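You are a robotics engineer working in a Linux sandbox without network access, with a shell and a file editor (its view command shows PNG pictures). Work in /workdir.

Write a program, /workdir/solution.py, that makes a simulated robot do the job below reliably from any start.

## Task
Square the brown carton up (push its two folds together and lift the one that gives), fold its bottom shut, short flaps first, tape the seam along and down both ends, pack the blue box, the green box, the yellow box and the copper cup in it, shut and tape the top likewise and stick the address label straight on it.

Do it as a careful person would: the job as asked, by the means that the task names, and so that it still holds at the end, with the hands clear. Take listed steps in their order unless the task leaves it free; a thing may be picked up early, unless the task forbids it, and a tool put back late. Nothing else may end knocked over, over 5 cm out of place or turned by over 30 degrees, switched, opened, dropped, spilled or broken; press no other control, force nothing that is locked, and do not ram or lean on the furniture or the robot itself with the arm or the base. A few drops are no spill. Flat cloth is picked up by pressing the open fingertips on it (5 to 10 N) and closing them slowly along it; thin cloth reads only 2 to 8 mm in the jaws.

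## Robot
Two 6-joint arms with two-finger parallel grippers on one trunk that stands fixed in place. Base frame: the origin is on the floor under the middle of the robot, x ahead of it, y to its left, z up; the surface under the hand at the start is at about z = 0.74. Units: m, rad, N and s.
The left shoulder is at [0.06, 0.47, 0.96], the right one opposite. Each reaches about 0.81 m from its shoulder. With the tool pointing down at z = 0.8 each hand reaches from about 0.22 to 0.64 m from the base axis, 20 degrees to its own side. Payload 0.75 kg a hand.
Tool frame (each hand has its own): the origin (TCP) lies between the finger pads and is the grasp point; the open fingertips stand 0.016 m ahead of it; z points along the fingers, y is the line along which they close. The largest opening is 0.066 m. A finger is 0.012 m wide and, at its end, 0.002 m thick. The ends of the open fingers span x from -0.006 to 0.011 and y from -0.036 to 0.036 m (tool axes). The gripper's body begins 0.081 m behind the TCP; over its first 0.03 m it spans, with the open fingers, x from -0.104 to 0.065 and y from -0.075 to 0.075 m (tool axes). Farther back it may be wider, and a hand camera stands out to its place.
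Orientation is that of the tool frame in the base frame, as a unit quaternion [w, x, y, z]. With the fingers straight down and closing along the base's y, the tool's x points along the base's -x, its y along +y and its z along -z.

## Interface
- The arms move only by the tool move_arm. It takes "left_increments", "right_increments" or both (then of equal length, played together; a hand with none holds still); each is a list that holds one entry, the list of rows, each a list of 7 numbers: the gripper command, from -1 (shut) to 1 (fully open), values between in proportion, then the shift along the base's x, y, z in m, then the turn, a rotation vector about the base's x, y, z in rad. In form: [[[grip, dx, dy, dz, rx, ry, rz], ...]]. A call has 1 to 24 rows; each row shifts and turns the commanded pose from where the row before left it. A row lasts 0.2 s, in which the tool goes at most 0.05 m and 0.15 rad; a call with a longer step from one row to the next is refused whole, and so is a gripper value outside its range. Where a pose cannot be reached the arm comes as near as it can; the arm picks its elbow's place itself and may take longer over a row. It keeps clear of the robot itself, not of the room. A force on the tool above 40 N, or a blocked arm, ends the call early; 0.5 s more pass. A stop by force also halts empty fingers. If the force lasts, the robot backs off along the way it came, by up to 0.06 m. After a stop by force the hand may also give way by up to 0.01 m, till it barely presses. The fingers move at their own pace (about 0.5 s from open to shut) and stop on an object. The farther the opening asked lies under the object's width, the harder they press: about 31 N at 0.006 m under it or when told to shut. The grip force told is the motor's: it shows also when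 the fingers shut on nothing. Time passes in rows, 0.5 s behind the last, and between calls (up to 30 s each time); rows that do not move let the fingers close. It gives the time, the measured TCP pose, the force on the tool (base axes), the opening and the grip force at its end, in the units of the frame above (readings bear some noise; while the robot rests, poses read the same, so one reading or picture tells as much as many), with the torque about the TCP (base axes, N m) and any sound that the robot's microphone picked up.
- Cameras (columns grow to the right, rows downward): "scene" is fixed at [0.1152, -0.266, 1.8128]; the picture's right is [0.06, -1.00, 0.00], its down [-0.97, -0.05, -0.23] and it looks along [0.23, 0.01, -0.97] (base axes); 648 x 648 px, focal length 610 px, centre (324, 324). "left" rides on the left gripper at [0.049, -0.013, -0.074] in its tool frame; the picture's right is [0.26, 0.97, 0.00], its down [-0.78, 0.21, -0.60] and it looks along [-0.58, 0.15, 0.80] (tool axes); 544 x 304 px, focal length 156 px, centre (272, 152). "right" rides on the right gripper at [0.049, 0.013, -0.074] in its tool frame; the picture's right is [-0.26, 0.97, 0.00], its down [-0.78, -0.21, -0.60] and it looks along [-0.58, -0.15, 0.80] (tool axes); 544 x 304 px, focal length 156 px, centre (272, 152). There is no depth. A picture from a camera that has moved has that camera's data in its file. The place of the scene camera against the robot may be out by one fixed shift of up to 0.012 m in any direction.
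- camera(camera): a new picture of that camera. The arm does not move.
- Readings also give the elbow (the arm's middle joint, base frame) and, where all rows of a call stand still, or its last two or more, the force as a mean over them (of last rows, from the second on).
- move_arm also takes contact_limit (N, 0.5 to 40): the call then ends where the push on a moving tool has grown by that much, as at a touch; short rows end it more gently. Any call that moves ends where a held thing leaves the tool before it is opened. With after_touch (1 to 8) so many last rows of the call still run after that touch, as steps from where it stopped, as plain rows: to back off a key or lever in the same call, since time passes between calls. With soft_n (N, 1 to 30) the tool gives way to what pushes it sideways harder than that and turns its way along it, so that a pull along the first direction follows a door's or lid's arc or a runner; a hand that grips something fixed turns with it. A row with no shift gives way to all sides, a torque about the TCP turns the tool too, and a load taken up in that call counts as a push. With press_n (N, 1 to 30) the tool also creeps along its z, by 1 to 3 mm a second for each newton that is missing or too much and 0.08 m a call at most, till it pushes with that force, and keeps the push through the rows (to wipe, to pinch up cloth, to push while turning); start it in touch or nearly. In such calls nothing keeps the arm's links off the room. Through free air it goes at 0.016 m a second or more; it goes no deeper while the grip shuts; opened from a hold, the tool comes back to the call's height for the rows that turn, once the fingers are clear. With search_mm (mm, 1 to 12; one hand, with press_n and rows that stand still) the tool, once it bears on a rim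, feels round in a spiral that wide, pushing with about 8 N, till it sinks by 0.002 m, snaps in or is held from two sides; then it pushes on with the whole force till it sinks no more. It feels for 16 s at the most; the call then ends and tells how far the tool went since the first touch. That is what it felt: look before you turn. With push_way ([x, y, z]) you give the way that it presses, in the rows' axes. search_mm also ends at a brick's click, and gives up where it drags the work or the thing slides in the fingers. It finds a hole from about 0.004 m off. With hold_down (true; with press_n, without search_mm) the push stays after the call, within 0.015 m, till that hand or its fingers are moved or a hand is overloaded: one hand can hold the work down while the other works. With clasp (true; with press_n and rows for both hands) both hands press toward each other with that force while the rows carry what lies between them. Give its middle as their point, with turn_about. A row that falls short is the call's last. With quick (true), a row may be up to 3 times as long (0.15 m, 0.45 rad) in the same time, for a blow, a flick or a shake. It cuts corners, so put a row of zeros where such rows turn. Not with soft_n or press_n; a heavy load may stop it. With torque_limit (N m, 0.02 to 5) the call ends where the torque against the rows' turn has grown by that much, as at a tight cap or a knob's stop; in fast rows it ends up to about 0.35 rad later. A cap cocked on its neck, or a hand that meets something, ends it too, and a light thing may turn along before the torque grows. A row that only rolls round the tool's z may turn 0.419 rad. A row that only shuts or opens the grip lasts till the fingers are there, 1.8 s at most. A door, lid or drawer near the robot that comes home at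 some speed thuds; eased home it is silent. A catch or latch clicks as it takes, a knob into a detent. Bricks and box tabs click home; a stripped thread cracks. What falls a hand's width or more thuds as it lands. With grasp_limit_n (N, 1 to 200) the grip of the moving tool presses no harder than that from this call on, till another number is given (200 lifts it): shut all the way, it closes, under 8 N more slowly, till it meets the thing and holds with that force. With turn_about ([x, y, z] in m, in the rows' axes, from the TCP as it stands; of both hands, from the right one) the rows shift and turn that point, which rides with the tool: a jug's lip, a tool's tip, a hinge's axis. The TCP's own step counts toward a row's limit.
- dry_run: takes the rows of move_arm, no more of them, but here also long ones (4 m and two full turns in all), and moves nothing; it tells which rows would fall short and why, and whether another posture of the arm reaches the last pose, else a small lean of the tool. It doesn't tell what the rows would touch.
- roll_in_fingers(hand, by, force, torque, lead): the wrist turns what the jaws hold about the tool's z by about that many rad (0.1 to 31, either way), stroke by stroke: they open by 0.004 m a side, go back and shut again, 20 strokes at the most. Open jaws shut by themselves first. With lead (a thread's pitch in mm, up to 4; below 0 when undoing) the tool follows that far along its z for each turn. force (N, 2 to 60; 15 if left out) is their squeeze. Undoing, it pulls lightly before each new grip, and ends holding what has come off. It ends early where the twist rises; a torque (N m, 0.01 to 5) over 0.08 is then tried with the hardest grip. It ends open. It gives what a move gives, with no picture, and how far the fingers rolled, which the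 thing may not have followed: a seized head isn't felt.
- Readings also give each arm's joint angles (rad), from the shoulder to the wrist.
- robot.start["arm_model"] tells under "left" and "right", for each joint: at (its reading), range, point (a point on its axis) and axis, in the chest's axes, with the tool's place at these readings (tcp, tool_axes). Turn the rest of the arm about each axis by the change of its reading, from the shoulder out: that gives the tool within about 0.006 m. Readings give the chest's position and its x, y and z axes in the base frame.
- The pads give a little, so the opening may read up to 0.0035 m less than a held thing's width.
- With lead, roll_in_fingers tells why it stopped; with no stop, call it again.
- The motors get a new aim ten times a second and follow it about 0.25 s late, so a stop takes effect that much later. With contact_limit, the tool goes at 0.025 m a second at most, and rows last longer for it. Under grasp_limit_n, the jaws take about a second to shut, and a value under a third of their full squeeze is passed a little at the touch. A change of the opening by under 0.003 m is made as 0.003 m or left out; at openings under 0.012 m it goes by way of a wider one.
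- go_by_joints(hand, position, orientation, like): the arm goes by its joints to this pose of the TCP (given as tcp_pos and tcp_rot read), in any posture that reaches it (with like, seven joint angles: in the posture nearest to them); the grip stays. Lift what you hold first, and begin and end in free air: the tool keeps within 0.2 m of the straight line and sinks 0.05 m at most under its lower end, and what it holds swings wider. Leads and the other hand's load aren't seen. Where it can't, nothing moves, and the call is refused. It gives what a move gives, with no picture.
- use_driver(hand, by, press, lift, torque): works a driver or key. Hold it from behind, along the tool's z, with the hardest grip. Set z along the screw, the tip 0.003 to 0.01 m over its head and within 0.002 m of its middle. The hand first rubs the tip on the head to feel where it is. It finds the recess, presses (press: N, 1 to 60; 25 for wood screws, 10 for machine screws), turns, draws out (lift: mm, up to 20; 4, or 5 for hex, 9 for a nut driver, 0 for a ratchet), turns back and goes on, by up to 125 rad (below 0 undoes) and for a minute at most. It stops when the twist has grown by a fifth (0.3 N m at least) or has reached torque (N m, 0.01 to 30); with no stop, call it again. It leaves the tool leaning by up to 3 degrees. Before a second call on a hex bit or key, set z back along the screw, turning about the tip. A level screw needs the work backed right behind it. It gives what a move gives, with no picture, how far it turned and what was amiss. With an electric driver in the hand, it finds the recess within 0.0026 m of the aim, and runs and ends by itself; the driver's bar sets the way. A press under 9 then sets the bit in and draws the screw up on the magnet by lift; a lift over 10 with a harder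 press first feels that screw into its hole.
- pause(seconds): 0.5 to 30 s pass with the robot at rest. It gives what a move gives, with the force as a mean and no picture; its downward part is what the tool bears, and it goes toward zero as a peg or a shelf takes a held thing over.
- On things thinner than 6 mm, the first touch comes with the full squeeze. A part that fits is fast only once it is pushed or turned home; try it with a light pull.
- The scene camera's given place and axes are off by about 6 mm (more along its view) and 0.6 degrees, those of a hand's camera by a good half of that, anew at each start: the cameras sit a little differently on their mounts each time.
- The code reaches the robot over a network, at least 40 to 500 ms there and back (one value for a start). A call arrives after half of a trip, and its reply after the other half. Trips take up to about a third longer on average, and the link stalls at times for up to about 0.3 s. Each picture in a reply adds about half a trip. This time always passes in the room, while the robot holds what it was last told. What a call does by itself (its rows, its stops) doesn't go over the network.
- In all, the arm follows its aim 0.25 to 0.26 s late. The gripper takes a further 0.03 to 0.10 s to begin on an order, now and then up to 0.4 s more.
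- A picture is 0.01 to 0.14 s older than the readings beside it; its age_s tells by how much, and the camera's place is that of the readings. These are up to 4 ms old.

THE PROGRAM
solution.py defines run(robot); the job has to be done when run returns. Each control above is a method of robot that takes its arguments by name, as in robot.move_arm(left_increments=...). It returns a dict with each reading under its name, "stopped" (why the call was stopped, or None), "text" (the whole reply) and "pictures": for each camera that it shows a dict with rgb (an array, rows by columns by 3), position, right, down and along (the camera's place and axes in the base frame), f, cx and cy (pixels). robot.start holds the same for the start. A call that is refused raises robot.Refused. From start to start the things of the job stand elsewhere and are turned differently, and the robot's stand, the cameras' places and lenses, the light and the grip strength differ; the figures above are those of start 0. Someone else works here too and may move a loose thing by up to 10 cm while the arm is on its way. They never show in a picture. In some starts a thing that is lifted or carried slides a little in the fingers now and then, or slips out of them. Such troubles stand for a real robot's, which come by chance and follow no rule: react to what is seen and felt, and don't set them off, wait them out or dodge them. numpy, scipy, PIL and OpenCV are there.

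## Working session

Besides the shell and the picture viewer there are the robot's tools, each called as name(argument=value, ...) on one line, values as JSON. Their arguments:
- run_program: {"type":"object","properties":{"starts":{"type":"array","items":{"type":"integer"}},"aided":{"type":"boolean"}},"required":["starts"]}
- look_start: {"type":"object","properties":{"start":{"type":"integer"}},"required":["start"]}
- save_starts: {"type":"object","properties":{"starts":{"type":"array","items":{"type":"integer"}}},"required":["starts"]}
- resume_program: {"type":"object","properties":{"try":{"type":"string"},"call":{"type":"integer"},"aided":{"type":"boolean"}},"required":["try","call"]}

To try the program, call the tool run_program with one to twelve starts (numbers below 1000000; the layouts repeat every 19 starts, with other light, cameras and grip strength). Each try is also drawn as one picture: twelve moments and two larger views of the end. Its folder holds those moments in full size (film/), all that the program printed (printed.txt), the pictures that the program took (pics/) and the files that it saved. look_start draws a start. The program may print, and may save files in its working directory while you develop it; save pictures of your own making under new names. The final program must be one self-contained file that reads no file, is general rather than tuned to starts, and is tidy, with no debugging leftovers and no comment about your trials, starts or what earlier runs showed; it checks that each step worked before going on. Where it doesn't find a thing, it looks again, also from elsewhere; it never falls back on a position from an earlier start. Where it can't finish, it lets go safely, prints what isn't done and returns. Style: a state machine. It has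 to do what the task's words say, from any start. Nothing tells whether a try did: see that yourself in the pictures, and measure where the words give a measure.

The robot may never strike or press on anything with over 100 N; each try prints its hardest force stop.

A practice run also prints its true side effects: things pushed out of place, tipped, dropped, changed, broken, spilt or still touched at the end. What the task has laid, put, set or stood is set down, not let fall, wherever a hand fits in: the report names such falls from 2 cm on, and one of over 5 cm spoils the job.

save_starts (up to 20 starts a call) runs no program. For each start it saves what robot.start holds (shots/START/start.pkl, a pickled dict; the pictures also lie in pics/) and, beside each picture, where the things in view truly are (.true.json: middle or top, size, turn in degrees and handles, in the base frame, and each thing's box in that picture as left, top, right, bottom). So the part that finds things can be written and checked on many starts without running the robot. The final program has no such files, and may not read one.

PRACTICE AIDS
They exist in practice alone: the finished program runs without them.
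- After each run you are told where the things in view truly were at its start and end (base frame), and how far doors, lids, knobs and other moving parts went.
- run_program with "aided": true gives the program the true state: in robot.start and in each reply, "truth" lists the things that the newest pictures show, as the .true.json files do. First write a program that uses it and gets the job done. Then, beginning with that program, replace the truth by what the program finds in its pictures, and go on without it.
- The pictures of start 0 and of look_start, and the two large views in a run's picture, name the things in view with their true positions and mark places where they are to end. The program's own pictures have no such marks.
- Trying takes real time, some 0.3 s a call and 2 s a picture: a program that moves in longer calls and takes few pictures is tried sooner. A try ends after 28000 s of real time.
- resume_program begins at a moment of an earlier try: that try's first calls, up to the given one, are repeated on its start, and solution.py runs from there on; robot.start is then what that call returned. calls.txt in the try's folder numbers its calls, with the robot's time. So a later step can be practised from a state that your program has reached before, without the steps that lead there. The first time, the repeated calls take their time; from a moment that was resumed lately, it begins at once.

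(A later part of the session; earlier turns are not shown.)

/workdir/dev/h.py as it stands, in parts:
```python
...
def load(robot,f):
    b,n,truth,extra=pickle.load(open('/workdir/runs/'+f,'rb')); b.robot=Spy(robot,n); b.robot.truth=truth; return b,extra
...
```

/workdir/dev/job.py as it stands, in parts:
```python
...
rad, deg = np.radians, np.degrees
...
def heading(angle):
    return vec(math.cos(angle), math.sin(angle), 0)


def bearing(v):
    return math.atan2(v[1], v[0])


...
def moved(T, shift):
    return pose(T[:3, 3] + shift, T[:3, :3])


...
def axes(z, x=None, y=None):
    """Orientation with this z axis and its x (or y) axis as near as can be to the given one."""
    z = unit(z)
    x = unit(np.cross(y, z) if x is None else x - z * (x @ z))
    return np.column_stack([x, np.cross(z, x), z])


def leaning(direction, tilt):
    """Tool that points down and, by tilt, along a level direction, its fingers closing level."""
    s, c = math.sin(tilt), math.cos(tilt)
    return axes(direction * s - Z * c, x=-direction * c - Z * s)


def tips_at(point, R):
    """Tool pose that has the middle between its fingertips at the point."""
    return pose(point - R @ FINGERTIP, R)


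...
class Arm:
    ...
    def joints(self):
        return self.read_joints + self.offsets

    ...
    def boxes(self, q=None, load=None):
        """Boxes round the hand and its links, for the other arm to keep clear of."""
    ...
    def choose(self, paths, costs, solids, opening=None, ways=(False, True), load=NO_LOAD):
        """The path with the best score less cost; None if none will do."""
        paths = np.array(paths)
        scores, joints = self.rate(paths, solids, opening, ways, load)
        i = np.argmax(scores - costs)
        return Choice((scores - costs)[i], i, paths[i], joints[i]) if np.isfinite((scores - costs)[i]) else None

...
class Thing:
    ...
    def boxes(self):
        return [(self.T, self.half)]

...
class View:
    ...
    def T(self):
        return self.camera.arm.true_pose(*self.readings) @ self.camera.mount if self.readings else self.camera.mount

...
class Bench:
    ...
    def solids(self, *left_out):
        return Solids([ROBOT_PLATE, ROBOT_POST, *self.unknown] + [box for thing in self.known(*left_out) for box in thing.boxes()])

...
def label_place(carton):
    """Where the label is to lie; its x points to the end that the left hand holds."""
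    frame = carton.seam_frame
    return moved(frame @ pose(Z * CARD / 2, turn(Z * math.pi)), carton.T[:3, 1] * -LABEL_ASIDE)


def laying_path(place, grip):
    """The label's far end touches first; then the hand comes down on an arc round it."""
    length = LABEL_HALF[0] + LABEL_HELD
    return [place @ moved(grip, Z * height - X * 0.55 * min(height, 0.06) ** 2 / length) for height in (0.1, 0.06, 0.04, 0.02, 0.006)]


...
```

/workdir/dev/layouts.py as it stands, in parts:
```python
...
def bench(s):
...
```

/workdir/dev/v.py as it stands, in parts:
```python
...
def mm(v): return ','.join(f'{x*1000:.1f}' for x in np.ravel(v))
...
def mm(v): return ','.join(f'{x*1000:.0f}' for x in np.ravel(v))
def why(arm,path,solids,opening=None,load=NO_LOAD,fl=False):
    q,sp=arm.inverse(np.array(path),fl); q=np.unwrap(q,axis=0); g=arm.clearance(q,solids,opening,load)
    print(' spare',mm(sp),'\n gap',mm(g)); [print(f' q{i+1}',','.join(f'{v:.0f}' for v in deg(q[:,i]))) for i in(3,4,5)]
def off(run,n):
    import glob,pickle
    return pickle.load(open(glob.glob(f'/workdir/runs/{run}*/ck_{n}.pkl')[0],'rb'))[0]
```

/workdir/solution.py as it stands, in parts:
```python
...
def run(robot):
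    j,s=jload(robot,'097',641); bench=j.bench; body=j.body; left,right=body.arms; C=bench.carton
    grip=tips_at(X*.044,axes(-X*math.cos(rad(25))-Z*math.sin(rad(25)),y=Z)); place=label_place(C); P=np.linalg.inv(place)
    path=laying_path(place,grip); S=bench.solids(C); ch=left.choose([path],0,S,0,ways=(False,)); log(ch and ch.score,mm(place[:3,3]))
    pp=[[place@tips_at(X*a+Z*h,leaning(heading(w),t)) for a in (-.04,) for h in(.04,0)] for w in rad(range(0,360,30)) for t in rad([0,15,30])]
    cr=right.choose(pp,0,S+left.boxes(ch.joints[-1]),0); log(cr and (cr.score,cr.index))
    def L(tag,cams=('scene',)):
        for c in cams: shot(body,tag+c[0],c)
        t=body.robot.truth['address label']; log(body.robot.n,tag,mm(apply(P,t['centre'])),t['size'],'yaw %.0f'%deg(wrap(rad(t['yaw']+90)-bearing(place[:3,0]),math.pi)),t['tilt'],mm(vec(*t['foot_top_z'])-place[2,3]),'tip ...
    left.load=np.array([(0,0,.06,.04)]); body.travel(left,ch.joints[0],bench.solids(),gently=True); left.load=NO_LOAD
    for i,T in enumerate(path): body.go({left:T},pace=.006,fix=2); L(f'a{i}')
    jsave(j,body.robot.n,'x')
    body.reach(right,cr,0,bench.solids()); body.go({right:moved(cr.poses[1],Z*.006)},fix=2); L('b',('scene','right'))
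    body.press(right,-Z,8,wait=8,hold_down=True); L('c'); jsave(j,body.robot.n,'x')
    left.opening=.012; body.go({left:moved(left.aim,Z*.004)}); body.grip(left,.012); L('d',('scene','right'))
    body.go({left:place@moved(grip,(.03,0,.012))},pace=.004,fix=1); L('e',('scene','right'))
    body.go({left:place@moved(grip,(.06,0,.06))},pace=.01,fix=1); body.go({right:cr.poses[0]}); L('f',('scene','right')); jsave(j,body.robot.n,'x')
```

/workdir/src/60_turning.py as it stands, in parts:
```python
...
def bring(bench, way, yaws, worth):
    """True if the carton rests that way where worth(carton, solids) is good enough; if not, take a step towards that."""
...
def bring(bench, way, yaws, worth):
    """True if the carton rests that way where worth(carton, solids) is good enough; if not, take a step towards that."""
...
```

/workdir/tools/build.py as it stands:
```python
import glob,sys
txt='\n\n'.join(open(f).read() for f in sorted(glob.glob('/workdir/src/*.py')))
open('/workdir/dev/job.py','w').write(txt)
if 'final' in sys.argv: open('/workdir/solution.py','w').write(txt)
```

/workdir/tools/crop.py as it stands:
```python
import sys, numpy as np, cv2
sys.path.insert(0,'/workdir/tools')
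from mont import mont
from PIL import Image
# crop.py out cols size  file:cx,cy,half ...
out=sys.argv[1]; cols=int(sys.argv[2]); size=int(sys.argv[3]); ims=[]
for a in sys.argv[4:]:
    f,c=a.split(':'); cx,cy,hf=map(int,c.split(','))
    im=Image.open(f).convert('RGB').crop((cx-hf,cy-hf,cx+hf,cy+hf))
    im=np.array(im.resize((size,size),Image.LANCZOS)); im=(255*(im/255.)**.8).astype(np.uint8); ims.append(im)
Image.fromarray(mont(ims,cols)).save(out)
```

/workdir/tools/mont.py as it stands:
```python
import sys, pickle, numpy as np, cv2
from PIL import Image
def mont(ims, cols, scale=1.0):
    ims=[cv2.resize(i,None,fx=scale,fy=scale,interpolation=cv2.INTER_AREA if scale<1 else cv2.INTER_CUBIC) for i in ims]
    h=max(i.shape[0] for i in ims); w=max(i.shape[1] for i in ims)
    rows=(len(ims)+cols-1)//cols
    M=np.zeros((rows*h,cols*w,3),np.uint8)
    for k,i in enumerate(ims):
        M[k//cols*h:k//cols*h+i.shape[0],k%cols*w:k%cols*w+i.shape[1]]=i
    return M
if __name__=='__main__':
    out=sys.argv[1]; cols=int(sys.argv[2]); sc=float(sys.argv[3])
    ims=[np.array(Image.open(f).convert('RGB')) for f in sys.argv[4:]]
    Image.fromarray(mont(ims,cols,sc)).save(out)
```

```bash
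cd /workdir; cat src/65_taping.py src/58_squaring.py
```

```text
# ---------------------------------------------------------------- taping

GUN_GRIP = pose((-0.092, HANDLE[1], 0), axes(-Z, x=X))
GUN_NOSE = vec(0.1535, 0, -0.029)
GUN_OPENING, BRACE_OPENING = 0.05, 0.03
# The gun swings nose down between the fingers, by this much when it is right for taping.
GUN_SWING = rad(46)
GUN_BALLS = np.array([(x, HANDLE[1], 0, 0.016) for x in (-0.14, -0.11, -0.08, -0.05)]
                     + [(*ROLL + heading(angle) * 0.026, 0.034) for angle in rad(range(0, 360, 45))]
                     + [(0.11, -0.03, 0, 0.03)] + [(*ROLLER + Z * z, 0.015) for z in (-0.015, 0.015)])
# Places of the roller: along the seam, over it, and how far the gun leans the way it goes.
WALL_LEAN, END_LEAN, TAB = -25, 72, 0.04
ON_WALL, ON_TOP = HALF_LENGTH + 0.012, CARD / 2 + 0.012
UP_THE_WALL = [(ON_WALL + 0.015, 0.05, -10), (ON_WALL + 0.006, -TAB - 0.008, WALL_LEAN), (ON_WALL, -TAB - 0.008, WALL_LEAN),
               (ON_WALL, -0.008, WALL_LEAN)]
ONTO_THE_TOP = [(ON_WALL + 0.006, 0.035, -22), (0.098, ON_TOP + 0.01, -5)]
ALONG_THE_TOP = [(along, ON_TOP, -5) for along in (0.065, 0.015, -0.025, -0.06, -0.1)]
DOWN_THE_WALL = [(-0.11, 0.035, 20), (-ON_WALL - 0.01, 0.028, END_LEAN), (-ON_WALL - 0.012, 0, END_LEAN),
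                 (-ON_WALL - 0.007, -0.012, END_LEAN), (-ON_WALL, -TAB, END_LEAN)]
CUT_OFF = [(-ON_WALL - 0.025, -0.035, 45), (-ON_WALL - 0.045, 0.055, 20), (-0.1, 0.08, 0)]


def gun_in_hand(swing):
    return pose(X * 0.01, turn(-Y * swing)) @ np.linalg.inv(GUN_GRIP)


ANY_HOLD = [gun_in_hand(swing) for swing in rad(range(30, 111, 10))]


def gun_balls(hold):
    return np.column_stack([apply(hold, GUN_BALLS[:, :3]), GUN_BALLS[:, 3]])


def roller_pose(frame, hold, along, height, lean):
    """The tool pose that has the roller at a place in the seam's frame."""
    R = turn(-Y * rad(lean)) @ axes(-Y, x=-Z)
    return frame @ pose(vec(along, 0, height) - R @ ROLLER, R) @ np.linalg.inv(hold)


def plan_gun(arm, gun, solids):
    """How the hand takes the gun by its handle and raises it, its nose on the table till it hangs."""
    paths, costs = [], []
    for skew, share in itertools.product(rad([0, 5, -5, 10, -10, 15, -15]), (0, 0.2, 0.4, 0.7)):
        T = swung(gun.T, apply(gun.T, GUN_GRIP[:3, 3]), Z * skew)
        path = [moved(T @ GUN_GRIP, Z * 0.07)]
        for rise in rad([0, 5, 15, 30, 44]):
            tool = swung(T @ GUN_GRIP, apply(T, GUN_NOSE), T[:3, 1] * rise)
            path.append(swung(tool, tool[:3, 3], -T[:3, 1] * rise * (1 + share)))
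        paths.append(path + [moved(path[-1], Z * 0.13 - T[:3, 0] * 0.02)])
        costs.append(2 * abs(skew) + 0.3 * share)
    return arm.choose(paths, np.array(costs), solids, GUN_OPENING, ways=(False,))


def plan_taping(body, carton, solids, lenient=False):
    """The way of the gun, and how the left hand braces the carton from the side while the gun passes."""
    frame, hold, paths, costs = carton.seam_frame, gun_in_hand(GUN_SWING), [], []
    path = [roller_pose(frame, hold, *place) for place in UP_THE_WALL + ONTO_THE_TOP + ALONG_THE_TOP + DOWN_THE_WALL + CUT_OFF]
    taping = body.right.choose([path], 0, solids, 2 * HANDLE_HALF[1], ways=(False,), load=gun_balls(hold))
    if taping is None and not lenient:
        return {body.right: None}
    passing = Solids(box for q in body.right.inverse(np.array(path[8:]), False)[0] for box in body.right.boxes(q, gun_balls(hold)))
    for along, skew, tilt in itertools.product((-0.06, -0.035, -0.01), rad([-45, -55, -65]), rad([55, 68])):
        down = frame @ tips_at(vec(along, 0.06, 0.006), leaning(heading(skew), tilt))
        paths.append([moved(down, Z * 0.04), down])
        costs.append(0.2 * (tilt - rad(55)) + 2 * abs(along + 0.035))
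    return {body.right: taping, body.left: body.left.choose(paths, np.array(costs), solids + passing.boxes, BRACE_OPENING)}


def swing_of(hold):
    return math.atan2(hold[2, 0], hold[0, 0])


def watch_gun(bench, guesses=()):
    """How the gun sits in the right hand, as its camera shows."""
    arm, gun, fits = bench.body.right, Gun(), []
    if abs(arm.width - 2 * HANDLE_HALF[1]) > 0.005:
        raise Setback("the tape gun is not between the fingers")
    view = bench.look(arm)
    for guess in list(guesses) or [bench.gun.hold]:
        gun.T = arm.pose @ guess
        adjust([view], [gun], [pose_knob(gun, "T", arm.pose, (0.008, 0.002, 0.008, 0.05, 0.15, 0.05))], reaches=(16, 8, 4, 3))
        fits.append((view.agreement(gun, [])[0], np.linalg.inv(arm.pose) @ gun.T))
    share, hold = max(fits, key=lambda fit: fit[0])
    if share < 0.4:
        raise Setback("the tape gun is not seen in the hand")
    bench.gun.hold, arm.load = hold, gun_balls(hold)
    return hold


def take_gun(bench):
    body, arm, gun = bench.body, bench.body.right, bench.gun
    for looked in (False, True):
        choice = plan_gun(arm, gun, bench.solids(gun))
        if choice is None:
            raise Setback("the tape gun is out of reach")
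        body.reach(arm, choice, GUN_OPENING, bench.solids())
        if not looked and not bench.locate(gun, bench.look(arm)):
            raise Setback("the tape gun is not where it was")
    body.go({arm: moved(choice.poses[1], Z * 0.035)}, fix=2, within=0.002)
    body.go({arm: choice.poses[1]}, pace=0.012, fix=2, within=0.002)
    body.grip(arm, 0)
    if abs(arm.width - 2 * HANDLE_HALF[1]) > 0.005:
        raise Setback("the tape gun is not between the fingers")
    gun.home, gun.T, arm.load = gun.T if gun.home is None else gun.home, None, gun_balls(gun_in_hand(rad(75)))
    body.go({arm: list(choice.poses[2:])}, pace=0.015)
    watch_gun(bench, ANY_HOLD)


def set_swing(bench):
    """Tilt the hand till the gun's weight has turned it between the fingers to the angle for taping."""
    body, arm = bench.body, bench.body.right

    def tilted(tilt):
        R = leaning(heading(rad(-22)), tilt)
        return pose(vec(0.29, -0.56, 1.33) + R[:, 2] * HAND_LENGTH, R)

    body.travel(arm, arm.inverse(tilted(rad(20)), False)[0], bench.solids(), gently=True)
    hold, held_by_friction = watch_gun(bench, ANY_HOLD), rad(20)
    for _ in range(6):
        side = np.sign(swing_of(hold) - GUN_SWING)
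        if abs(swing_of(hold) - GUN_SWING) < rad(4):
            break
        body.go({arm: tilted(min(SQUARE - GUN_SWING + side * held_by_friction, rad(86)))}, spin=0.05, fix=1, within=0.01)
        hold = watch_gun(bench, [swung(hold, X * 0.01, Y * side * slip) for slip in rad(range(0, 51, 10))])
        held_by_friction += np.clip(side * (swing_of(hold) - GUN_SWING), 0, rad(10))
    body.go({arm: tilted(SQUARE - swing_of(hold))}, spin=0.05)


def lay_gun(bench):
    """Lay the gun back where it was."""
    body, arm, gun = bench.body, bench.body.right, Gun()
    gun.T = bench.gun.home
    choice = plan_gun(arm, gun, bench.solids())
    if choice is None:
        raise Setback("the tape gun's place is out of reach")
    body.travel(arm, choice.joints[-1], bench.solids(), gently=True)
    for T in choice.poses[:0:-1]:
        body.move({arm: T}, pace=0.012, fix=1, within=0.004)
    bench.gun.T, arm.load = gun.T, NO_LOAD
    body.grip(arm, GUN_OPENING)
    body.go({arm: choice.poses[0]}, fix=1, within=0.005)


class Strip:
    """One strip of tape, up one end wall, along the seam and down the other, laid while the left hand holds the flaps.
    The tape sticks where the roller presses, which is heard as a rip; between two such places it may span 5 cm."""

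    def __init__(self, bench):
        self.bench, self.body, self.arm = bench, bench.body, bench.body.right
        self.frame = self.roller = None

    def look(self):
        """Find the carton, and the gun in the hand, anew: both give way under the roller's push."""
        self.bench.glance()
        self.frame = self.bench.carton.seam_frame
        self.roller = apply(np.linalg.inv(self.frame) @ self.arm.pose @ watch_gun(self.bench), ROLLER)

    def at(self, *places):
        return [roller_pose(self.frame, self.bench.gun.hold, *place) for place in places]

    def rips(self):
        heard, self.body.heard = self.body.heard, []
        if "snap" in heard:
            raise Setback("the tape has parted")
        return heard.count("rip")

    def roll(self, way, force, places):
        for i, T in enumerate(self.at(*places)):
            if not self.body.press(self.arm, way, force, [T], wait=2 if i else 8, hold_down=True):
                raise Setback("the tape gun met something")
        if not self.rips():
            raise Setback("the tape does not run")

    def up_the_wall(self):
        """The gun is too springy sideways to be pushed on the wall by a shift; the hand twists it on."""
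        body, arm = self.body, self.arm
        body.travel(arm, arm.inverse(self.at(UP_THE_WALL[0])[0], False)[0], self.bench.solids(), gently=True)
        self.look()
        body.go({arm: self.at(UP_THE_WALL[1])}, pace=0.01, fix=2, within=0.002)
        body.heard, twist = [], rad(9)
        for T in self.at(*UP_THE_WALL[2:]):
            while True:
                body.go({arm: swung(T, T[:3, 3], self.frame[:3, 1] * twist)}, pace=0.004, spin=0.03)
                body.call("pause", seconds=0.5)
                twist += rad(1.5)
                if self.rips():
                    break
                if twist > rad(20):
                    raise Setback("the tape does not take")
        body.go({arm: self.at(ONTO_THE_TOP[0])}, pace=0.004, spin=0.04, fix=1, within=0.004)

    def along_the_top(self):
        body, arm, left = self.body, self.arm, self.body.left
        self.look()
        body.go({arm: self.at(ONTO_THE_TOP[1])}, pace=0.005, spin=0.05, fix=2, within=0.002)
        self.roll(-Z, 10, ALONG_THE_TOP[:1])
        self.look()
        self.roll(-Z, 10, ALONG_THE_TOP[1:2])
        brace = plan_taping(body, self.bench.carton, self.bench.solids(self.bench.carton), lenient=True)[left]
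        if brace is None:
            raise Setback("the left hand cannot brace the carton")
        body.go({left: moved(left.aim, Z * 0.05)}, pace=0.01)
        left.opening = BRACE_OPENING
        body.go({left: brace.poses[0]}, fix=1, within=0.003)
        body.go({left: brace.poses[1]}, pace=0.01, fix=2, within=0.002)
        body.press(left, -Z, HOLDING_DOWN, wait=10, hold_down=True)
        for places in ALONG_THE_TOP[2:4], ALONG_THE_TOP[4:]:
            self.look()
            self.roll(-Z, 10, places)

    def down_the_wall(self):
        body, arm = self.body, self.arm
        body.go({arm: moved(arm.aim, Z * 0.025)}, pace=0.008)
        body.go({arm: self.at(*DOWN_THE_WALL[:2])}, pace=0.006, spin=0.05, fix=1, within=0.003)
        self.look()
        for T in self.at(*DOWN_THE_WALL[2:4]):
            body.go({arm: T}, pace=0.006, fix=2, within=0.002)
        self.rips()
        self.roll(self.frame[:3, 0], 8, DOWN_THE_WALL[4:])

    def cut(self):
        """Draw the gun away till the tape parts on its blade."""
        body, arm = self.body, self.arm
        body.go({arm: self.at(*CUT_OFF[:2])}, pace=0.006, spin=0.05)
        body.go({body.left: moved(body.left.aim, Z * 0.05)}, pace=0.01)
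        body.go({arm: self.at(CUT_OFF[2])}, spin=0.06)
        if "snap" not in body.heard:
            raise Setback("the tape is not cut")
# ---------------------------------------------------------------- squaring

FENCE_GAP, FENCE_UNTIL, OVERBENT = 0.005, 85, 135
LIFT_ANGLES = (2, 6, 10, 14, 18, 24, 32, 42, 54, 66, 76, 85, 95, 105, 115, 125, 135)


def table_frame(carton):
    """For the carton on its front wall: the frame on the table under the left fold, with x towards the right fold."""
    return planar(*apply(carton.T, X * -INNER_LENGTH / 2)[:2], bearing(carton.T[:3, 0]))


def lifter_pose(frame, angle, flip, overdrive=0.0):
    """The open right hand with one fingertip against the right fold, at an angle (degrees) of the walls.
    As they rise the hand comes upright, so that the other fingertip bears on top."""
    R = leaning(-X, rad(np.interp(angle, (40, 85), (30, 5)))) @ turn(Z * flip * math.pi / 2)
    fold = vec(INNER_LENGTH + INNER_WIDTH * math.cos(rad(angle)), 0, CARD + INNER_WIDTH * math.sin(rad(angle)))
    tip = fold + vec(np.interp(angle, (2, 90), (0, CARD)) - overdrive, 0, np.interp(angle, (2, 60), (-0.0005, -0.003)))
    return frame @ tips_at(tip + R[:, 1] * np.sign(R[2, 1]) * FULL_OPENING / 2, R)


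def plan_fence(arm, carton, solids):
    """How the shut left hand stands on the table as a stop for the left fold: first with the edge of its fingertips
    as high as the crease, so that a push opens the fold, then leaning back out of the wall's way."""
    frame, paths, costs = table_frame(carton), [], []
    risen = Solids(carton.as_if(angle=rad(FENCE_UNTIL)).boxes())
    for skew, tilt in itertools.product(rad([0, -15, 15, -30, 30, -45, 45]), rad([45, 52, 58])):
        first, last = (frame @ tips_at(X * -FENCE_GAP + Z * 0.01 * math.sin(lean) - R @ X * -0.0055, R)
                       for lean in (rad(20), tilt) for R in [leaning(heading(skew), lean)])
        if arm.hand_gap(last, risen, 0) > 0.008:
            paths.append([moved(first, Z * 0.05), first, last, moved(last, Z * 0.06 - last[:3, 2] * 0.015 - frame[:3, 0] * 0.05)])
            costs.append(0.4 * abs(skew) + 0.3 * tilt)
    return arm.choose(paths, np.array(costs), solids, 0)


def plan_lifter(arm, carton, solids):
    frame, start = table_frame(carton), deg(carton.angle)
    paths = []
    for flip in (1, -1):
        behind = lifter_pose(frame, start, flip, -0.01)
        paths.append([moved(behind, Z * 0.06), behind] + [lifter_pose(frame, angle, flip) for angle in LIFT_ANGLES if angle > start])
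    return arm.choose(paths, 0, solids, FULL_OPENING)


def plan_squaring(bench, carton):
    """The fence (None when the walls stand high enough without) and the lifter; None if there is no room for them."""
    solids, needs_fence = bench.solids(bench.carton, *bench.items), carton.angle < rad(62)
    if solids.gap(carton.as_if(angle=rad(OVERBENT)).boxes()) < 0.008:
        return None
    lifter = plan_lifter(bench.body.right, carton, solids)
    fence = lifter and needs_fence and plan_fence(bench.body.left, carton, solids)
    if lifter and lifter.score > 0.45 and (not needs_fence or fence and fence.score > 0.2):
        return fence or None, lifter
    return None


def slide_path(carton, goal):
    return [carton.T, *between(carton.T, goal, steps(carton.T, goal, 0.03, 0.15))]


def plan_slide(arm, carton, goal, solids):
    """How open fingertips, pressed on the middle of the carton's upper side, draw it to the goal."""
    middle = (carton.wall(True, 1) @ pose(vec(0.07 * math.cos(carton.angle), CARD / 2, 0) * vec(-1, 1, 1)))[:3, 3]
    paths, costs = [], []
    for azimuth, tilt in itertools.product(rad(np.arange(0, 360, 30)), rad([0, 20])):
        grip = np.linalg.inv(carton.T) @ tips_at(apply(carton.T, middle), leaning(heading(azimuth), tilt))
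        path = [T @ grip for T in slide_path(carton, goal)]
        paths.append([moved(path[0], Z * 0.05), *path, moved(path[-1], Z * 0.05)])
        costs.append(0.3 * tilt)
    return arm.choose(paths, np.array(costs), solids, FULL_OPENING)


def squaring_place(bench):
    """The nearest pose of the carton in which it can be squared, and the plan for that."""
    carton, solids = bench.carton, bench.solids(bench.carton, *bench.items)
    places = [resting(x, y, yaw, ON_FRONT) for x, y, yaw in itertools.product(
        np.arange(max(0.335, bench.near_edge + 0.1), 0.5, 0.02), np.arange(-0.24, 0.02, 0.02), rad(np.arange(-110, -69, 10)))]
    here = corners(carton.boxes())
    places.sort(key=lambda T: np.abs(apply(T @ np.linalg.inv(carton.T), here) - here).mean())
    for T in [carton.T] + places:
        margin = [X * 0] if T is carton.T else [X * 0, Y * 0.012, Y * -0.012]
        plans = (plan_squaring(bench, carton.as_if(moved(T, shift))) for shift in margin)
        plan = next(plans)
        if plan and all(plans) and (T is carton.T or clear_path(carton, slide_path(carton, T), solids) > 0.004):
            return T, plan
    raise Setback("there is no room to square the carton")


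def slide(bench, goal):
    body, arm, solids = bench.body, bench.body.right, bench.solids(bench.carton)
    choice = plan_slide(arm, bench.carton, goal, solids)
    if choice is None:
        raise Setback("the carton cannot be drawn to its place")
    body.reach(arm, choice, FULL_OPENING, bench.solids())
    body.go({arm: moved(choice.poses[1], Z * 0.003)}, pace=0.01, fix=2, within=0.0015)
    body.press(arm, -Z, 9, choice.poses[2:-1], pace=0.008)
    for _ in range(2):
        body.press(arm, -Z, 9, [choice.poses[-2]], wait=1, pace=0.008)
    bench.carton.T = goal
    body.go({arm: moved(arm.aim, Z * 0.05)}, fix=1, within=0.005)


def raise_walls(bench, fence, lifter, hold):
    """Push the folds together, lift the right one and bend the walls past square for hold seconds."""
    body, carton = bench.body, bench.carton
    left, right = body.arms
    frame, flip, start = table_frame(carton), (1, -1)[lifter.index], deg(carton.angle)
    along = frame[:3, 0]
    if fence:
        body.reach(left, fence, 0, bench.solids())
        body.go({left: moved(fence.poses[1], Z * 0.004)}, pace=0.01, fix=2)
        body.go({left: moved(fence.poses[1], Z * -0.003)}, pace=0.003, fix=1, loose=Z)
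        frame = moved(frame, -along * FENCE_GAP)
    body.reach(right, lifter, FULL_OPENING, bench.solids())
    body.go({right: moved(lifter.poses[1], Z * 0.004)}, pace=0.01, fix=2)
    for overdrive in (-0.012, -0.005, 0.002):
        body.go({right: lifter_pose(frame, start, flip, overdrive)}, pace=0.003, fix=2, within=0.0007, loose=along)
    for angle in [start] + [angle for angle in LIFT_ANGLES if start < angle <= FENCE_UNTIL]:
        overdrive = np.interp(angle, (2, 16, 24, 42), (0.01, 0.014, 0.012, 0.004))
        goals = {right: lifter_pose(frame, angle, flip, overdrive)}
        if fence and angle > 30:
            goals[left] = moved(between(*fence.poses[1:3], 30)[min(int(angle) - 30, 29)], Z * -0.003)
        body.go(goals, pace=0.008, fix=1, within=0.002, loose=along)
    carton.T, carton.angle = moved(carton.T, flat(frame[:3, 3] - table_frame(carton)[:3, 3])), max(carton.angle, rad(FENCE_UNTIL))
    body.shift({right: Z * -0.005}, pace=0.003)
    if fence:
        body.go({left: fence.poses[3]})
        bench.park(left)
    arc = [angle for angle in LIFT_ANGLES if angle > deg(carton.angle)]
    for angle in arc:
        body.go({right: moved(lifter_pose(frame, angle, flip), Z * -0.005)}, pace=0.01, fix=1, within=0.002, loose=Z)
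    body.call("pause", seconds=hold)
    for angle in arc[-2::-1] + [FENCE_UNTIL]:
        body.go({right: moved(lifter_pose(frame, angle, flip, -0.004), Z * 0.004)}, pace=0.012, fix=1, within=0.003)
    body.go({right: moved(right.aim, Z * 0.05 + along * 0.02)}, fix=1, within=0.005)
```

```bash
cd /workdir; python3 - <<'E'
s=open('src/60_turning.py').read()
i=s.rfind('\n\ndef bring(')
assert s.count('def bring(')==2
s=s[:i]
open('src/60_turning.py','w').write(s.rstrip('\n')+'\n')
E
python3 tools/build.py; cd dev; cat > /tmp/a.py <<'E'
from v import *
j=off('097',641); bench=j.bench; body=j.body; left,right=body.arms; C=bench.carton
grip=tips_at(X*.044,axes(-X*math.cos(rad(25))-Z*math.sin(rad(25)),y=Z)); place=label_place(C)
print(mm(place[:3,3]),deg(bearing(place[:3,0])), mm(C.T[:3,3]), deg(bearing(C.T[:3,0])), left.flipped, deg(left.joints))
path=laying_path(place,grip); S=bench.solids(C)
why(left,path,S,0)
why(left,path,S,0,fl=True)
print(mm(bench.feeder.T[:3,3]),deg(bearing(bench.feeder.T[:3,0])))
E
PYTHONPATH=. python3 /tmp/a.py; cat layouts.py | head -40
```

```text
from v import *
import json,glob
EDGE={1:.23,2:.235,7:.225,14:.24,16:.28}
def truth_of(s):
    Tt={}
    for f in glob.glob(f'/workdir/shots/{s}/pics/*.true.json'):
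        j=json.load(open(f))
        for t in (j if isinstance(j,list) else j['things']): Tt[t['name']]=t
    for f in glob.glob('/workdir/runs/*/ck_s.pkl')+glob.glob('/workdir/runs/079*/data.pkl'):
        if int(f.split('start')[1].split('/')[0])%19==s:
            d=pickle.load(open(f,'rb')); Tt.update(d['truth'] if isinstance(d,dict) else d[2])
    return Tt
class Fake:
    def __init__(s,start): s.start=start
def bench(s):
    Tt=truth_of(s); b=Body(Fake(pickle.load(open(f'/workdir/shots/{s}/start.pkl','rb')))); w=Bench(b); w.unknown=[]; w.near_edge=EDGE.get(s,.2)
    w.area=(GRID[...,0]>w.near_edge-.02)&(GRID[...,0]<.75)&(GRID[...,1]<.45)
    for a in b.arms: a.read_joints=HOME.copy(); a.read_pose=a.reading(HOME); b.rebase(a)
    if 'brown carton' not in Tt:
        f=Tt.get('brown carton left top flap') or Tt['brown carton back top flap']; yaw=bearing(-vec(*f['axis'])) if f['axis'][1]>0 else bearing(vec(*f['axis']))
        Tt['brown carton']=dict(centre=list(vec(*Tt['brown carton left wall']['centre'])+heading(yaw)*.035),yaw=deg(yaw))
    miss=[n for n in('red tape gun','label feeder','leaflet') if n not in Tt]
    for n in miss: Tt[n]=dict(centre=[.45,-.9 if 'gun' in n else .9,0],yaw=0)
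    w.carton,w.items,w.feeder,w.gun=true_things(Tt); t=Tt['leaflet']; LT=planar(*t['centre'][:2],rad(t['yaw']+90))@pose(X*-.0965)
    b.note(b.robot.start); V=[View(w.cameras[a],b.robot.start['pictures'][w.cameras[a].name],[ROBOT_PLATE]+[x for o in b.arms if o is not a for x in o.boxes()]) for a in(None,*b.arms)]
    w.find_table(V[0]); ok=w.search(w.leaflet,V[0]); msg=f"{s} edge {w.near_edge:.3f} leaflet {ok and mm(w.leaflet.T[:2,3])} true {mm(LT[:2,3])}"
    if 'leaflet' not in miss: w.leaflet.T=LT
    for n,t in(('red tape gun',w.gun),('label feeder',w.feeder)):
        if n in miss: t.T=None; r=[v.search(t,t.guesses(.4,-.5 if 'gun' in n else .2),w.area,[]) for v in V[:1]]; msg+=f' {n} {r[0]:.2f} {mm(t.T[:2,3])}'
    if s in(8,10,15,17,18): w.gun.T=w.gun.at(*{8:(.43,-.48),10:(.43,-.47),15:(.41,-.47),17:(.46,-.51),18:(.5,-.5)}[s],0)
    w.leaflet.T=planar(*w.leaflet.T[:2,3],0)
    print(msg[:0],end=''); b.robot=None
    for a in b.arms: a.read_joints=HOME.copy(); a.read_pose=a.reading(HOME); b.rebase(a)
    return w
def plot(w,extra=(),sc=420):
    im=np.full((int(.7*sc),int(1.25*sc),3),235,np.uint8); px=lambda P:np.int32(np.stack([(.48-P[:,1])*sc,(.82-P[:,0])*sc],1))
    cv2.line(im,*map(tuple,px(np.array([[w.near_edge,1],[w.near_edge,-1]]))),(0,0,0))
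    for t,c in [(t,{'g':(0,160,0),'y':(220,200,0),'b':(0,60,220),'co':(200,90,30),'ca':(170,130,80),'t':(220,0,0)}.get(t.name[0] if t.name[0]!='c' else t.name[:2],(70,70,70))) for t in w.known()]:
        for B in t.boxes(): cv2.fillConvexPoly(im,cv2.convexHull(px(corners([B]))),c)
    for B,c in extra: cv2.polylines(im,[cv2.convexHull(px(corners([B])))],True,c)Traceback (most recent call last):
  File "/tmp/a.py", line 1, in <module>
    from v import *
  File "/workdir/dev/v.py", line 1, in <module>
    from job import *
  File "/workdir/dev/job.py", line 8, in <module>
    import cv2
ModuleNotFoundError: No module named 'cv2'
```

```bash
cd /workdir/dev; echo $PYTHONPATH; cat > /workdir/tools/py <<'E'
#!/bin/bash
PYTHONPATH=/workdir/dev:$PYTHONPATH exec python3 "$@"
E
chmod +x /workdir/tools/py; /workdir/tools/py /tmp/a.py
```

```text
354,-254,920 139.6900176178154 374,-234,866 -40.309982382184586 False [ 64.71  23.29 103.98 -84.93  53.1   28.93]
 spare -7,1,13,21,24 
 gap 104,104,109,88,75
 q4 -43,-47,-56,-61,-63
 q5 54,49,43,40,39
 q6 -43,-36,-24,-18,-14
 spare -7,1,13,21,24 
 gap 104,104,109,88,75
 q4 137,133,124,119,117
 q5 -54,-49,-43,-40,-39
 q6 137,144,156,162,166
551,80,778 176.3783682535233
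```

```bash
cd /workdir; sed -i 's/place=label_place(C); P=/place=moved(label_place(C),C.T[:3,1]*.056); P=/' solution.py; cat > /tmp/a.py <<'E'
from v import *
j=off('097',641); bench=j.bench; body=j.body; left,right=body.arms; C=bench.carton
grip=tips_at(X*.044,axes(-X*math.cos(rad(25))-Z*math.sin(rad(25)),y=Z)); place=moved(label_place(C),C.T[:3,1]*.056)
path=laying_path(place,grip); S=bench.solids(C)
why(left,path,S,0)
ch=left.choose([path],0,S,0,ways=(False,)); print(ch and ch.score)
pp=[[place@tips_at(X*a+Z*h,leaning(heading(w),t)) for a in (-.04,) for h in(.04,0)] for w in rad(range(0,360,30)) for t in rad([0,15,30])]
cr=right.choose(pp,0,S+left.boxes(ch.joints[-1]),0); print(cr and (cr.score,cr.index))
E
tools/py /tmp/a.py
```

```text
 spare 24,33,46,54,57 
 gap 145,143,127,108,97
 q4 -50,-58,-64,-70,-73
 q5 40,36,34,33,32
 q6 -32,-23,-14,-7,-3
0.40015507659562854
(np.float64(1.0), np.int64(0))
```

resume_program(try="097_start0", call=641, aided=true)

```text
start 0: the program ran to its end; ended at 836 s after 48 calls; force stops 0; side effects: none; picture: runs/099_start0/film.png
truly, at the start (base frame, m): brown carton middle [0.371, -0.263, 0.742], turned -81.0 degrees; blue box middle [0.393, 0.156, 0.756], turned 113.0 degrees; brown carton inside top [0.327, -0.271, 0.818], turned -81.0 degrees; green box middle [0.287, -0.033, 0.754], turned 15.0 degrees; yellow box middle [0.393, -0.022, 0.752], turned 109.0 degrees; copper cup middle [0.239, 0.062, 0.761], turned 165.0 degrees; address label middle [0.525, 0.078, 0.815], turned -94.0 degrees; brown carton back wall middle [0.395, -0.411, 0.751], turned to 178.0 degrees (shut 90.0, open 0.0); brown carton back bottom flap middle [0.308, -0.426, 0.751], turned to 0.0 degrees (shut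 90.0, open 0.0); brown carton back top flap middle [0.483, -0.396, 0.751], turned to 0.0 degrees (shut 90.0, open 0.0); red tape gun middle [0.397, -0.602, 0.769], turned 6.0 degrees; brown carton front bottom flap middle [0.283, -0.278, 0.742], turned to 0.0 degrees (shut 90.0, open 0.0); label feeder middle [0.551, 0.076, 0.777], turned -94.0 degrees; brown carton front top flap middle [0.458, -0.249, 0.742], turned to 0.0 degrees (shut 90.0, open 0.0); brown carton left wall middle [0.365, -0.229, 0.748], turned to 2.0 degrees (shut 90.0, open 0.0); brown carton left bottom flap middle [0.281, -0.243, 0.748], turned to 0.0 degrees (shut 90.0, open 0.0)
truly, at the end (base frame, m): brown carton middle [0.325, -0.295, 0.866], turned -40.0 degrees; blue box middle [0.393, 0.156, 0.756], turned 113.0 degrees; brown carton inside top [0.375, -0.237, 0.911], turned -40.0 degrees; green box middle [0.317, 0.132, 0.754], turned 120.0 degrees; yellow box middle [0.413, 0.034, 0.752], turned 90.0 degrees; copper cup middle [0.239, 0.062, 0.761], turned 165.0 degrees; address label middle [0.387, -0.212, 0.92], turned -131.0 degrees; brown carton back bottom flap middle [0.396, -0.204, 0.917], turned to 90.3 degrees (shut 90.0, open 0.0); brown carton right bottom flap middle [0.428, -0.284, 0.913], turned to 90.0 degrees (shut 90.0, open 0.0); brown carton front bottom flap middle [0.35, -0.266, 0.917], turned to 90.1 degrees (shut 90.0, open 0.0); brown carton left bottom flap middle [0.318, -0.186, 0.913], turned to 90.0 degrees (shut 90.0, open 0.0); brown carton back wall middle [0.421, -0.175, 0.866], turned to 88.0 degrees (shut 90.0, open 0.0); brown carton left wall middle [0.288, -0.162, 0.866], turned to 92.0 degrees (shut 90.0, open 0.0); brown carton right wall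 middle [0.458, -0.307, 0.866], turned to 92.0 degrees (shut 90.0, open 0.0); brown carton back top flap middle [0.421, -0.175, 0.778], turned to 0.6 degrees (shut 90.0, open 0.0); brown carton left top flap middle [0.288, -0.162, 0.782], turned to 0.0 degrees (shut 90.0, open 0.0)
truly, parts that move: brown carton back wall turns from 90 (shut) to 0 (open) degrees: 178 at the start, 88 to 178 on the way, 88 at the end; brown carton back bottom flap turns from 90 (shut) to 0 (open) degrees: 0 at the start, 0 to 90.3 on the way, 90.3 at the end; brown carton back top flap turns from 90 (shut) to 0 (open) degrees: 0 at the start, 0 to 1.6 on the way, 0.6 at the end; brown carton front bottom flap turns from 90 (shut) to 0 (open) degrees: 0 at the start, 0 to 90.2 on the way, 90.1 at the end; brown carton front top flap turns from 90 (shut) to 0 (open) degrees: 0 at the start, 0 to 1.5 on the way, 0.5 at the end; brown carton left wall turns from 90 (shut) to 0 (open) degrees: 2 at the start, 2 to 92 on the way, 92 at the end; brown carton left bottom flap turns from 90 (shut) to 0 (open) degrees: 0 at the start, 0 to 90 on the way, 90 at the end; brown carton left top flap turns from 90 (shut) to 0 (open) degrees: 0 at the start, 0 to 0 on the way, 0 at the end
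```

```bash
cd /workdir; cd $(ls -d runs/*|tail -1); pwd; cat log.txt; ls p_*.png
```

```text
/workdir/runs/099_start0
0.40015507659562854 390,-211,920
(np.float64(1.0), np.int64(0))
648 a0 -11,3,70 [0.076, 0.114, 0.0] yaw -1 39 36,103 tip 25,1,96 w 0
652 a1 -10,1,33 [0.076, 0.114, 0.0] yaw -1 39 -1,66 tip 25,-1,59 w 0
656 a2 -6,3,22 [0.076, 0.114, 0.0] yaw -1 26 -1,46 tip 35,1,38 w 0
660 a3 -1,3,15 [0.076, 0.114, 0.0] yaw -1 16 -1,31 tip 43,1,24 w 0
664 a4 -1,2,7 [0.076, 0.114, 0.0] yaw -1 0 -1,15 tip 45,1,8 w 0
674 b -1,2,7 [0.076, 0.114, 0.0] yaw -1 0 -1,15 tip 45,1,8 w 0
676 c -1,2,7 [0.076, 0.114, 0.0] yaw -1 0 -1,15 tip 44,0,7 w 0
680 d 1,2,2 [0.076, 0.114, 0.0] yaw -1 0 -1,6 tip 45,1,5 w 12
684 e 1,1,0 [0.076, 0.114, 0.0] yaw -1 0 -2,2 tip 74,-1,6 w 11
689 f 1,3,0 [0.076, 0.114, 0.0] yaw -1 0 -1,1 tip 106,2,57 w 12
p_a0s.png
p_a1s.png
p_a2s.png
p_a3s.png
p_a4s.png
p_br.png
p_bs.png
p_cs.png
p_dr.png
p_ds.png
p_er.png
p_es.png
p_fr.png
p_fs.png
```

```bash
cd /workdir/runs/099*; python3 /workdir/tools/crop.py /workdir/view/a.png 4 280 p_a1s.png:290,290,110 p_a4s.png:290,290,110 p_es.png:290,290,110 p_fs.png:290,290,110; python3 /workdir/tools/mont.py /workdir/view/b.png 2 1 p_br.png p_fr.png; python3 /workdir/tools/mont.py /workdir/view/c.png 1 1 /workdir/view/a.png /workdir/view/b.png; python3 -c "
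import pickle; d=pickle.load(open('p_fs.pkl','rb')); print([t for t in d['truth'] if 'address' in t['name']])"
```

```text
[{'name': 'address label', 'centre': [0.387, -0.212, 0.92], 'size': [0.076, 0.114, 0.0], 'yaw': -131.0, 'tilt': 0, 'foot_top_z': [0.919, 0.921]}]
```

View /workdir/view/c.png

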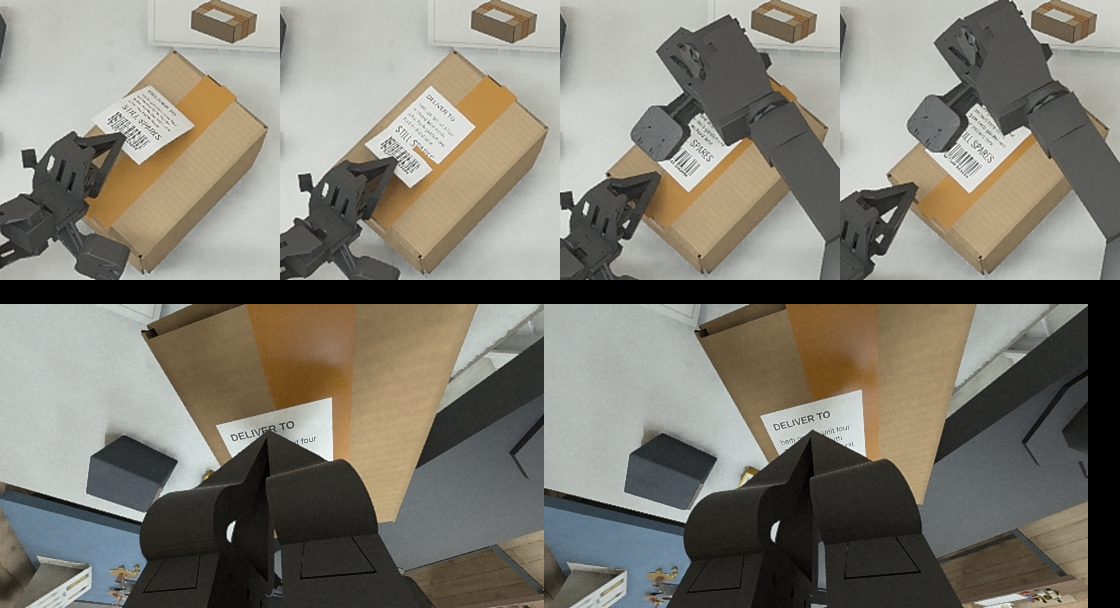

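```bash
cd /workdir; cat src/45_seeing.py
```

```text
# ---------------------------------------------------------------- seeing

CELL = 0.004
GRID_X, GRID_Y = np.arange(0.1, 0.85, CELL), np.arange(-0.85, 0.55, CELL)
GRID = np.stack(np.meshgrid(GRID_X, GRID_Y, [TABLE], indexing="ij"), -1)[:, :, 0]
Edges = namedtuple("Edges", "index local pixels normals expected")


def rim(piece, eye):
    """The edges that make a part's outline as seen from the eye, in its unit shape."""
    hull = piece.hull
    front = hull.equations @ np.linalg.solve(piece.M, np.append(eye, 1)) > 0
    faces, opposite = np.nonzero(front[:, None] & ~front[hull.neighbors])
    return hull.points[hull.simplices[faces[:, None], (opposite[:, None] + (1, 2)) % 3]]


def entry(piece, eye, points):
    """At what share of the way from the eye to each point a part begins; infinite where the ray misses it."""
    planes = piece.hull.equations @ np.linalg.inv(piece.M)
    rate = (points - eye) @ planes[:, :3].T + 1e-12
    share = -(planes @ np.append(eye, 1)) / rate
    first, last = np.where(rate < 0, share, 0).max(1), np.where(rate > 0, share, np.inf).min(1)
    return np.where(first < last, first, np.inf)


def sample(image, pixels):
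    pixels = pixels.astype(np.float32).clip(-9, 9999)
    return cv2.remap(image, pixels[..., 0], pixels[..., 1], cv2.INTER_LINEAR)


class Camera:
    """Where a camera sits, in the base frame or on an arm's tool, and what white looks like to it."""

    def __init__(self, arm=None):
        self.arm, self.name = arm, arm.side if arm else "scene"
        self.mount = self.given = self.white = None


class View:
    """A picture, with the readings that place it and the boxes of the robot that may hide things in it."""

    def __init__(self, camera, picture, screens):
        self.camera, self.screens = camera, [part(T, half) for T, half in screens]
        self.focus, self.centre = picture["f"], vec(picture["cx"], picture["cy"]) - 0.5
        self.readings = camera.arm and (camera.arm.read_joints, camera.arm.read_pose)
        rgb = picture["rgb"].astype(np.float32)
        if camera.mount is None:
            given = pose(picture["position"], axes(picture["along"], x=picture["right"]))
            camera.mount = camera.given = np.linalg.inv(camera.arm.read_pose) @ given if camera.arm else given
            seen = self.on_table(rgb)[(GRID_X > 0.25) & (GRID_X < 0.55)].reshape(-1, 3)
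            light = seen.min(1)
            camera.white = np.median(seen[light >= np.quantile(light[light > 0], 0.85)], 0)
        self.rgb = cv2.GaussianBlur(rgb / camera.white, (0, 0), 0.6)
        self.hsv = cv2.cvtColor(self.rgb, cv2.COLOR_RGB2HSV)
        self.hsv[..., 0] = (self.hsv[..., 0] + 60) % 360 - 60

    @property
    def T(self):
        return self.camera.arm.true_pose(*self.readings) @ self.camera.mount if self.readings else self.camera.mount

    def project(self, points):
        seen = apply(np.linalg.inv(self.T), points)
        return self.centre + self.focus * seen[..., :2] / seen[..., 2:].clip(1e-4)

    def mask(self, tint):
        return ((self.hsv >= tint.low) & (self.hsv <= tint.high)).all(-1).astype(np.float32)

    def on_table(self, image):
        """The picture laid onto the table's grid."""
        return sample(image, self.project(GRID))

    def cover(self, piece, origin, shape):
        """The cells of a grid on the table that a part hides."""
        eye, points = self.T[:3, 3], apply(piece.M, piece.hull.points)
        shadow = eye + (points - eye) * ((eye[2] - TABLE) / (eye[2] - points[:, 2:]).clip(0.01))
        outline = cv2.convexHull(np.int32(16 * (shadow - origin)[:, 1::-1] / CELL))
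        return cv2.fillConvexPoly(np.zeros(shape, np.uint8), outline, 1, shift=4) > 0

    def outline(self, parts, others):
        """Points on the outline of the parts that ought to show: their part, their place on it and the way out."""
        T, eye, found = self.T, self.T[:3, 3], []
        for i, piece in enumerate(parts):
            for a, b in rim(piece, eye):
                rays = unit(apply(piece.M, [a, b]) - eye)
                normal = unit(np.cross(*rays))
                normal *= np.sign(normal @ (eye - apply(piece.M, piece.hull.points.mean(0))))
                count = math.ceil(np.linalg.norm(rays[1] - rays[0]) * self.focus / 4 - 0.25)
                found += [(i, *local, *normal) for local in a + (b - a) * (np.arange(count)[:, None] + 0.5) / max(count, 1)]
        found = np.array(found)
        index, local, normals = found[:, 0].astype(int), found[:, 1:4], found[:, 4:]
        points = on_parts(parts, index, local)
        beside = points + normals * 2.5 * np.linalg.norm(points - eye, axis=1, keepdims=True) / self.focus
        pixels = self.project(points)
        shows = ((pixels > 3) & (pixels < np.array(self.rgb.shape[1::-1]) - 4)).all(1)
        for piece in parts + others + self.screens:
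            alike = np.array([mine.tint == piece.tint for mine in parts])[index]
            shows &= entry(piece, eye, beside) > np.where(alike, 1e9, 0.99)
        return index[shows], local[shows], pixels[shows], unit(normals[shows] @ T[:3, :2])

    def edges(self, parts, others, reach):
        """Where the outline of the parts is in fact, if within reach (px) of where it is expected."""
        index, local, pixels, normals = self.outline(parts, others)
        found, open_ = np.zeros(len(index), bool), np.ones(len(index), bool)
        offsets = np.arange(-reach - 3, reach + 3.1, 0.5)
        for tint in {parts[i].tint for i in index}:
            mine = np.array([piece.tint == tint for piece in parts])[index]
            lines = pixels[mine, None] + normals[mine, None] * offsets[:, None]
            level, inside = sample(self.rgb, lines) @ tint.mix, sample(self.mask(tint), lines) > 0.4
            shaded = sample(self.mask(DARK) if self.readings and tint not in (DARK, WHITE) else 0 * self.rgb[..., 0], lines) > 0.5
            drop = level[:, 4:-8] - level[:, 8:-4]
            fits = (inside[:, 1:-11] | inside[:, 3:-9]) & ~inside[:, 12:] & ~shaded[:, 12:] & (drop > 0.04)
            rows, best = np.arange(len(drop)), np.where(fits, drop, 0).argmax(1).clip(1, drop.shape[1] - 2)
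            before, peak, after = (drop[rows, best + step] for step in (-1, 0, 1))
            shift = offsets[6 + best] + 0.25 * ((after - before) / (2 * peak - before - after).clip(1e-6)).clip(-2, 2)
            pixels[mine] += normals[mine] * shift[:, None]
            found[mine], open_[mine] = fits[rows, best], ~shaded[:, len(offsets) // 2 + 6]
        return Edges(index[found], local[found], pixels[found], normals[found], np.count_nonzero(open_ | found))

    def misses(self, parts, edges):
        return ((self.project(on_parts(parts, edges.index, edges.local)) - edges.pixels) * edges.normals).sum(1)

    def agreement(self, thing, others):
        """The share of the thing's outline that is seen where it should be, and how many points of it ought to show."""
        parts = thing.parts()
        edges = self.edges(parts, others, 3)
        return np.count_nonzero(np.abs(self.misses(parts, edges)) < 2) / max(edges.expected, 1), edges.expected

    def search(self, thing, poses, area, others):
        """Slide the thing, from each of the poses, over the area's cells; put it where its colours match best."""
        size, best, seen = 161, (0.0, poses[0]), {}
        taken = np.any([self.cover(piece, GRID[0, 0], area.shape) for piece in others] + [np.zeros_like(area)], 0)
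        for thing.T in poses:
            parts = thing.parts()
            origin = thing.T[:3, 3] - CELL * (size // 2)
            covers = [self.cover(piece, origin, (size, size)) for piece in parts]
            score = 0
            for tint in {piece.tint for piece in parts}:
                if tint not in seen:
                    seen[tint] = self.on_table(self.mask(tint)) * ~taken
                inside = np.zeros((size, size), bool)
                for piece, cover in zip(parts, covers):
                    inside[cover] = piece.tint == tint
                around = cv2.dilate(np.uint8(inside), np.ones((9, 9))) > inside
                kernel = np.float32(inside / max(inside.sum(), 1) - around / max(around.sum(), 1))
                score = score + cv2.filter2D(seen[tint], -1, kernel, borderType=cv2.BORDER_CONSTANT)
            cell = np.unravel_index(np.argmax(score * area), area.shape)
            if score[cell] > best[0]:
                best = (score[cell], moved(thing.T, flat(GRID[cell] - thing.T[:3, 3])))
        thing.T = best[1]
        return best[0]


def on_parts(parts, index, local):
    M = np.array([piece.M for piece in parts])[index]
    return np.einsum("nij,nj->ni", M[:, :3, :3], local) + M[:, :3, 3]


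# Something that a fit may change: put(values) sets it, now holds its present values, spread tells how large they likely are.
Knob = namedtuple("Knob", "put now spread")


def number_knob(owner, name, spread, expected):
    return Knob(lambda values: setattr(owner, name, expected + values.reshape(np.shape(expected))),
                np.atleast_1d(getattr(owner, name) - expected), np.atleast_1d(spread))


def flap_knob(flaps, key, spread):
    present = flaps[key]
    return Knob(lambda values: flaps.update({key: present + values[0]}), np.zeros(1), vec(spread))


def pose_knob(owner, name, frame, spread, expected=None):
    """Shifts along and turns about the axes of the frame, away from the expected pose (or the present one)."""
    present = np.linalg.inv(frame) @ getattr(owner, name)
    start = present if expected is None else np.linalg.inv(frame) @ expected
    now = present @ np.linalg.inv(start)
    return Knob(lambda values: setattr(owner, name, frame @ pose(values[:3], turn(values[3:])) @ start),
                np.r_[now[:3, 3], turn_of(now[:3, :3])], np.array(spread))


def table_knob(thing):
    return pose_knob(thing, "T", pose(thing.T[:3, 3]), (0.04, 0.04, 0, 0, 0, 0.2))


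def adjust(views, things, knobs, others=(), reaches=(10, 5, 3)):
    """Turn the knobs till the things' outlines lie on the edges seen in the views."""
    spread = np.concatenate([knob.spread for knob in knobs])
    splits = np.cumsum([len(knob.spread) for knob in knobs])[:-1]
    free = np.diag(spread)[spread > 0]
    x = np.concatenate([knob.now for knob in knobs])[spread > 0] / spread[spread > 0]

    def misses(values, sightings):
        for knob, mine in zip(knobs, np.split(values @ free, splits)):
            knob.put(mine)
        parts = {thing: thing.parts() for thing in things}
        return np.concatenate([view.misses(parts[thing], edges) for view, thing, edges in sightings])

    for reach in reaches:
        sightings = [(view, thing, view.edges(thing.parts(), [piece for other in (*things, *others) if other is not thing
                                                              for piece in other.parts()], reach))
                     for view in views for thing in things]
        now = misses(x, sightings)
        slope = np.column_stack([(misses(x + step, sightings) - now) / 1e-3 for step in 1e-3 * np.eye(len(x))])
        change = np.zeros(len(x))
        for width in reach * vec(1, 0.7, 0.5, 0.35, 0.25, 0.25, 0.25):
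            weighted = slope.T / (1 + ((now + slope @ change) / width) ** 2) / (reach / 2) ** 2
            change = -np.linalg.solve(weighted @ slope + np.eye(len(x)), weighted @ now + x)
        x += change
        misses(x, sightings)
```

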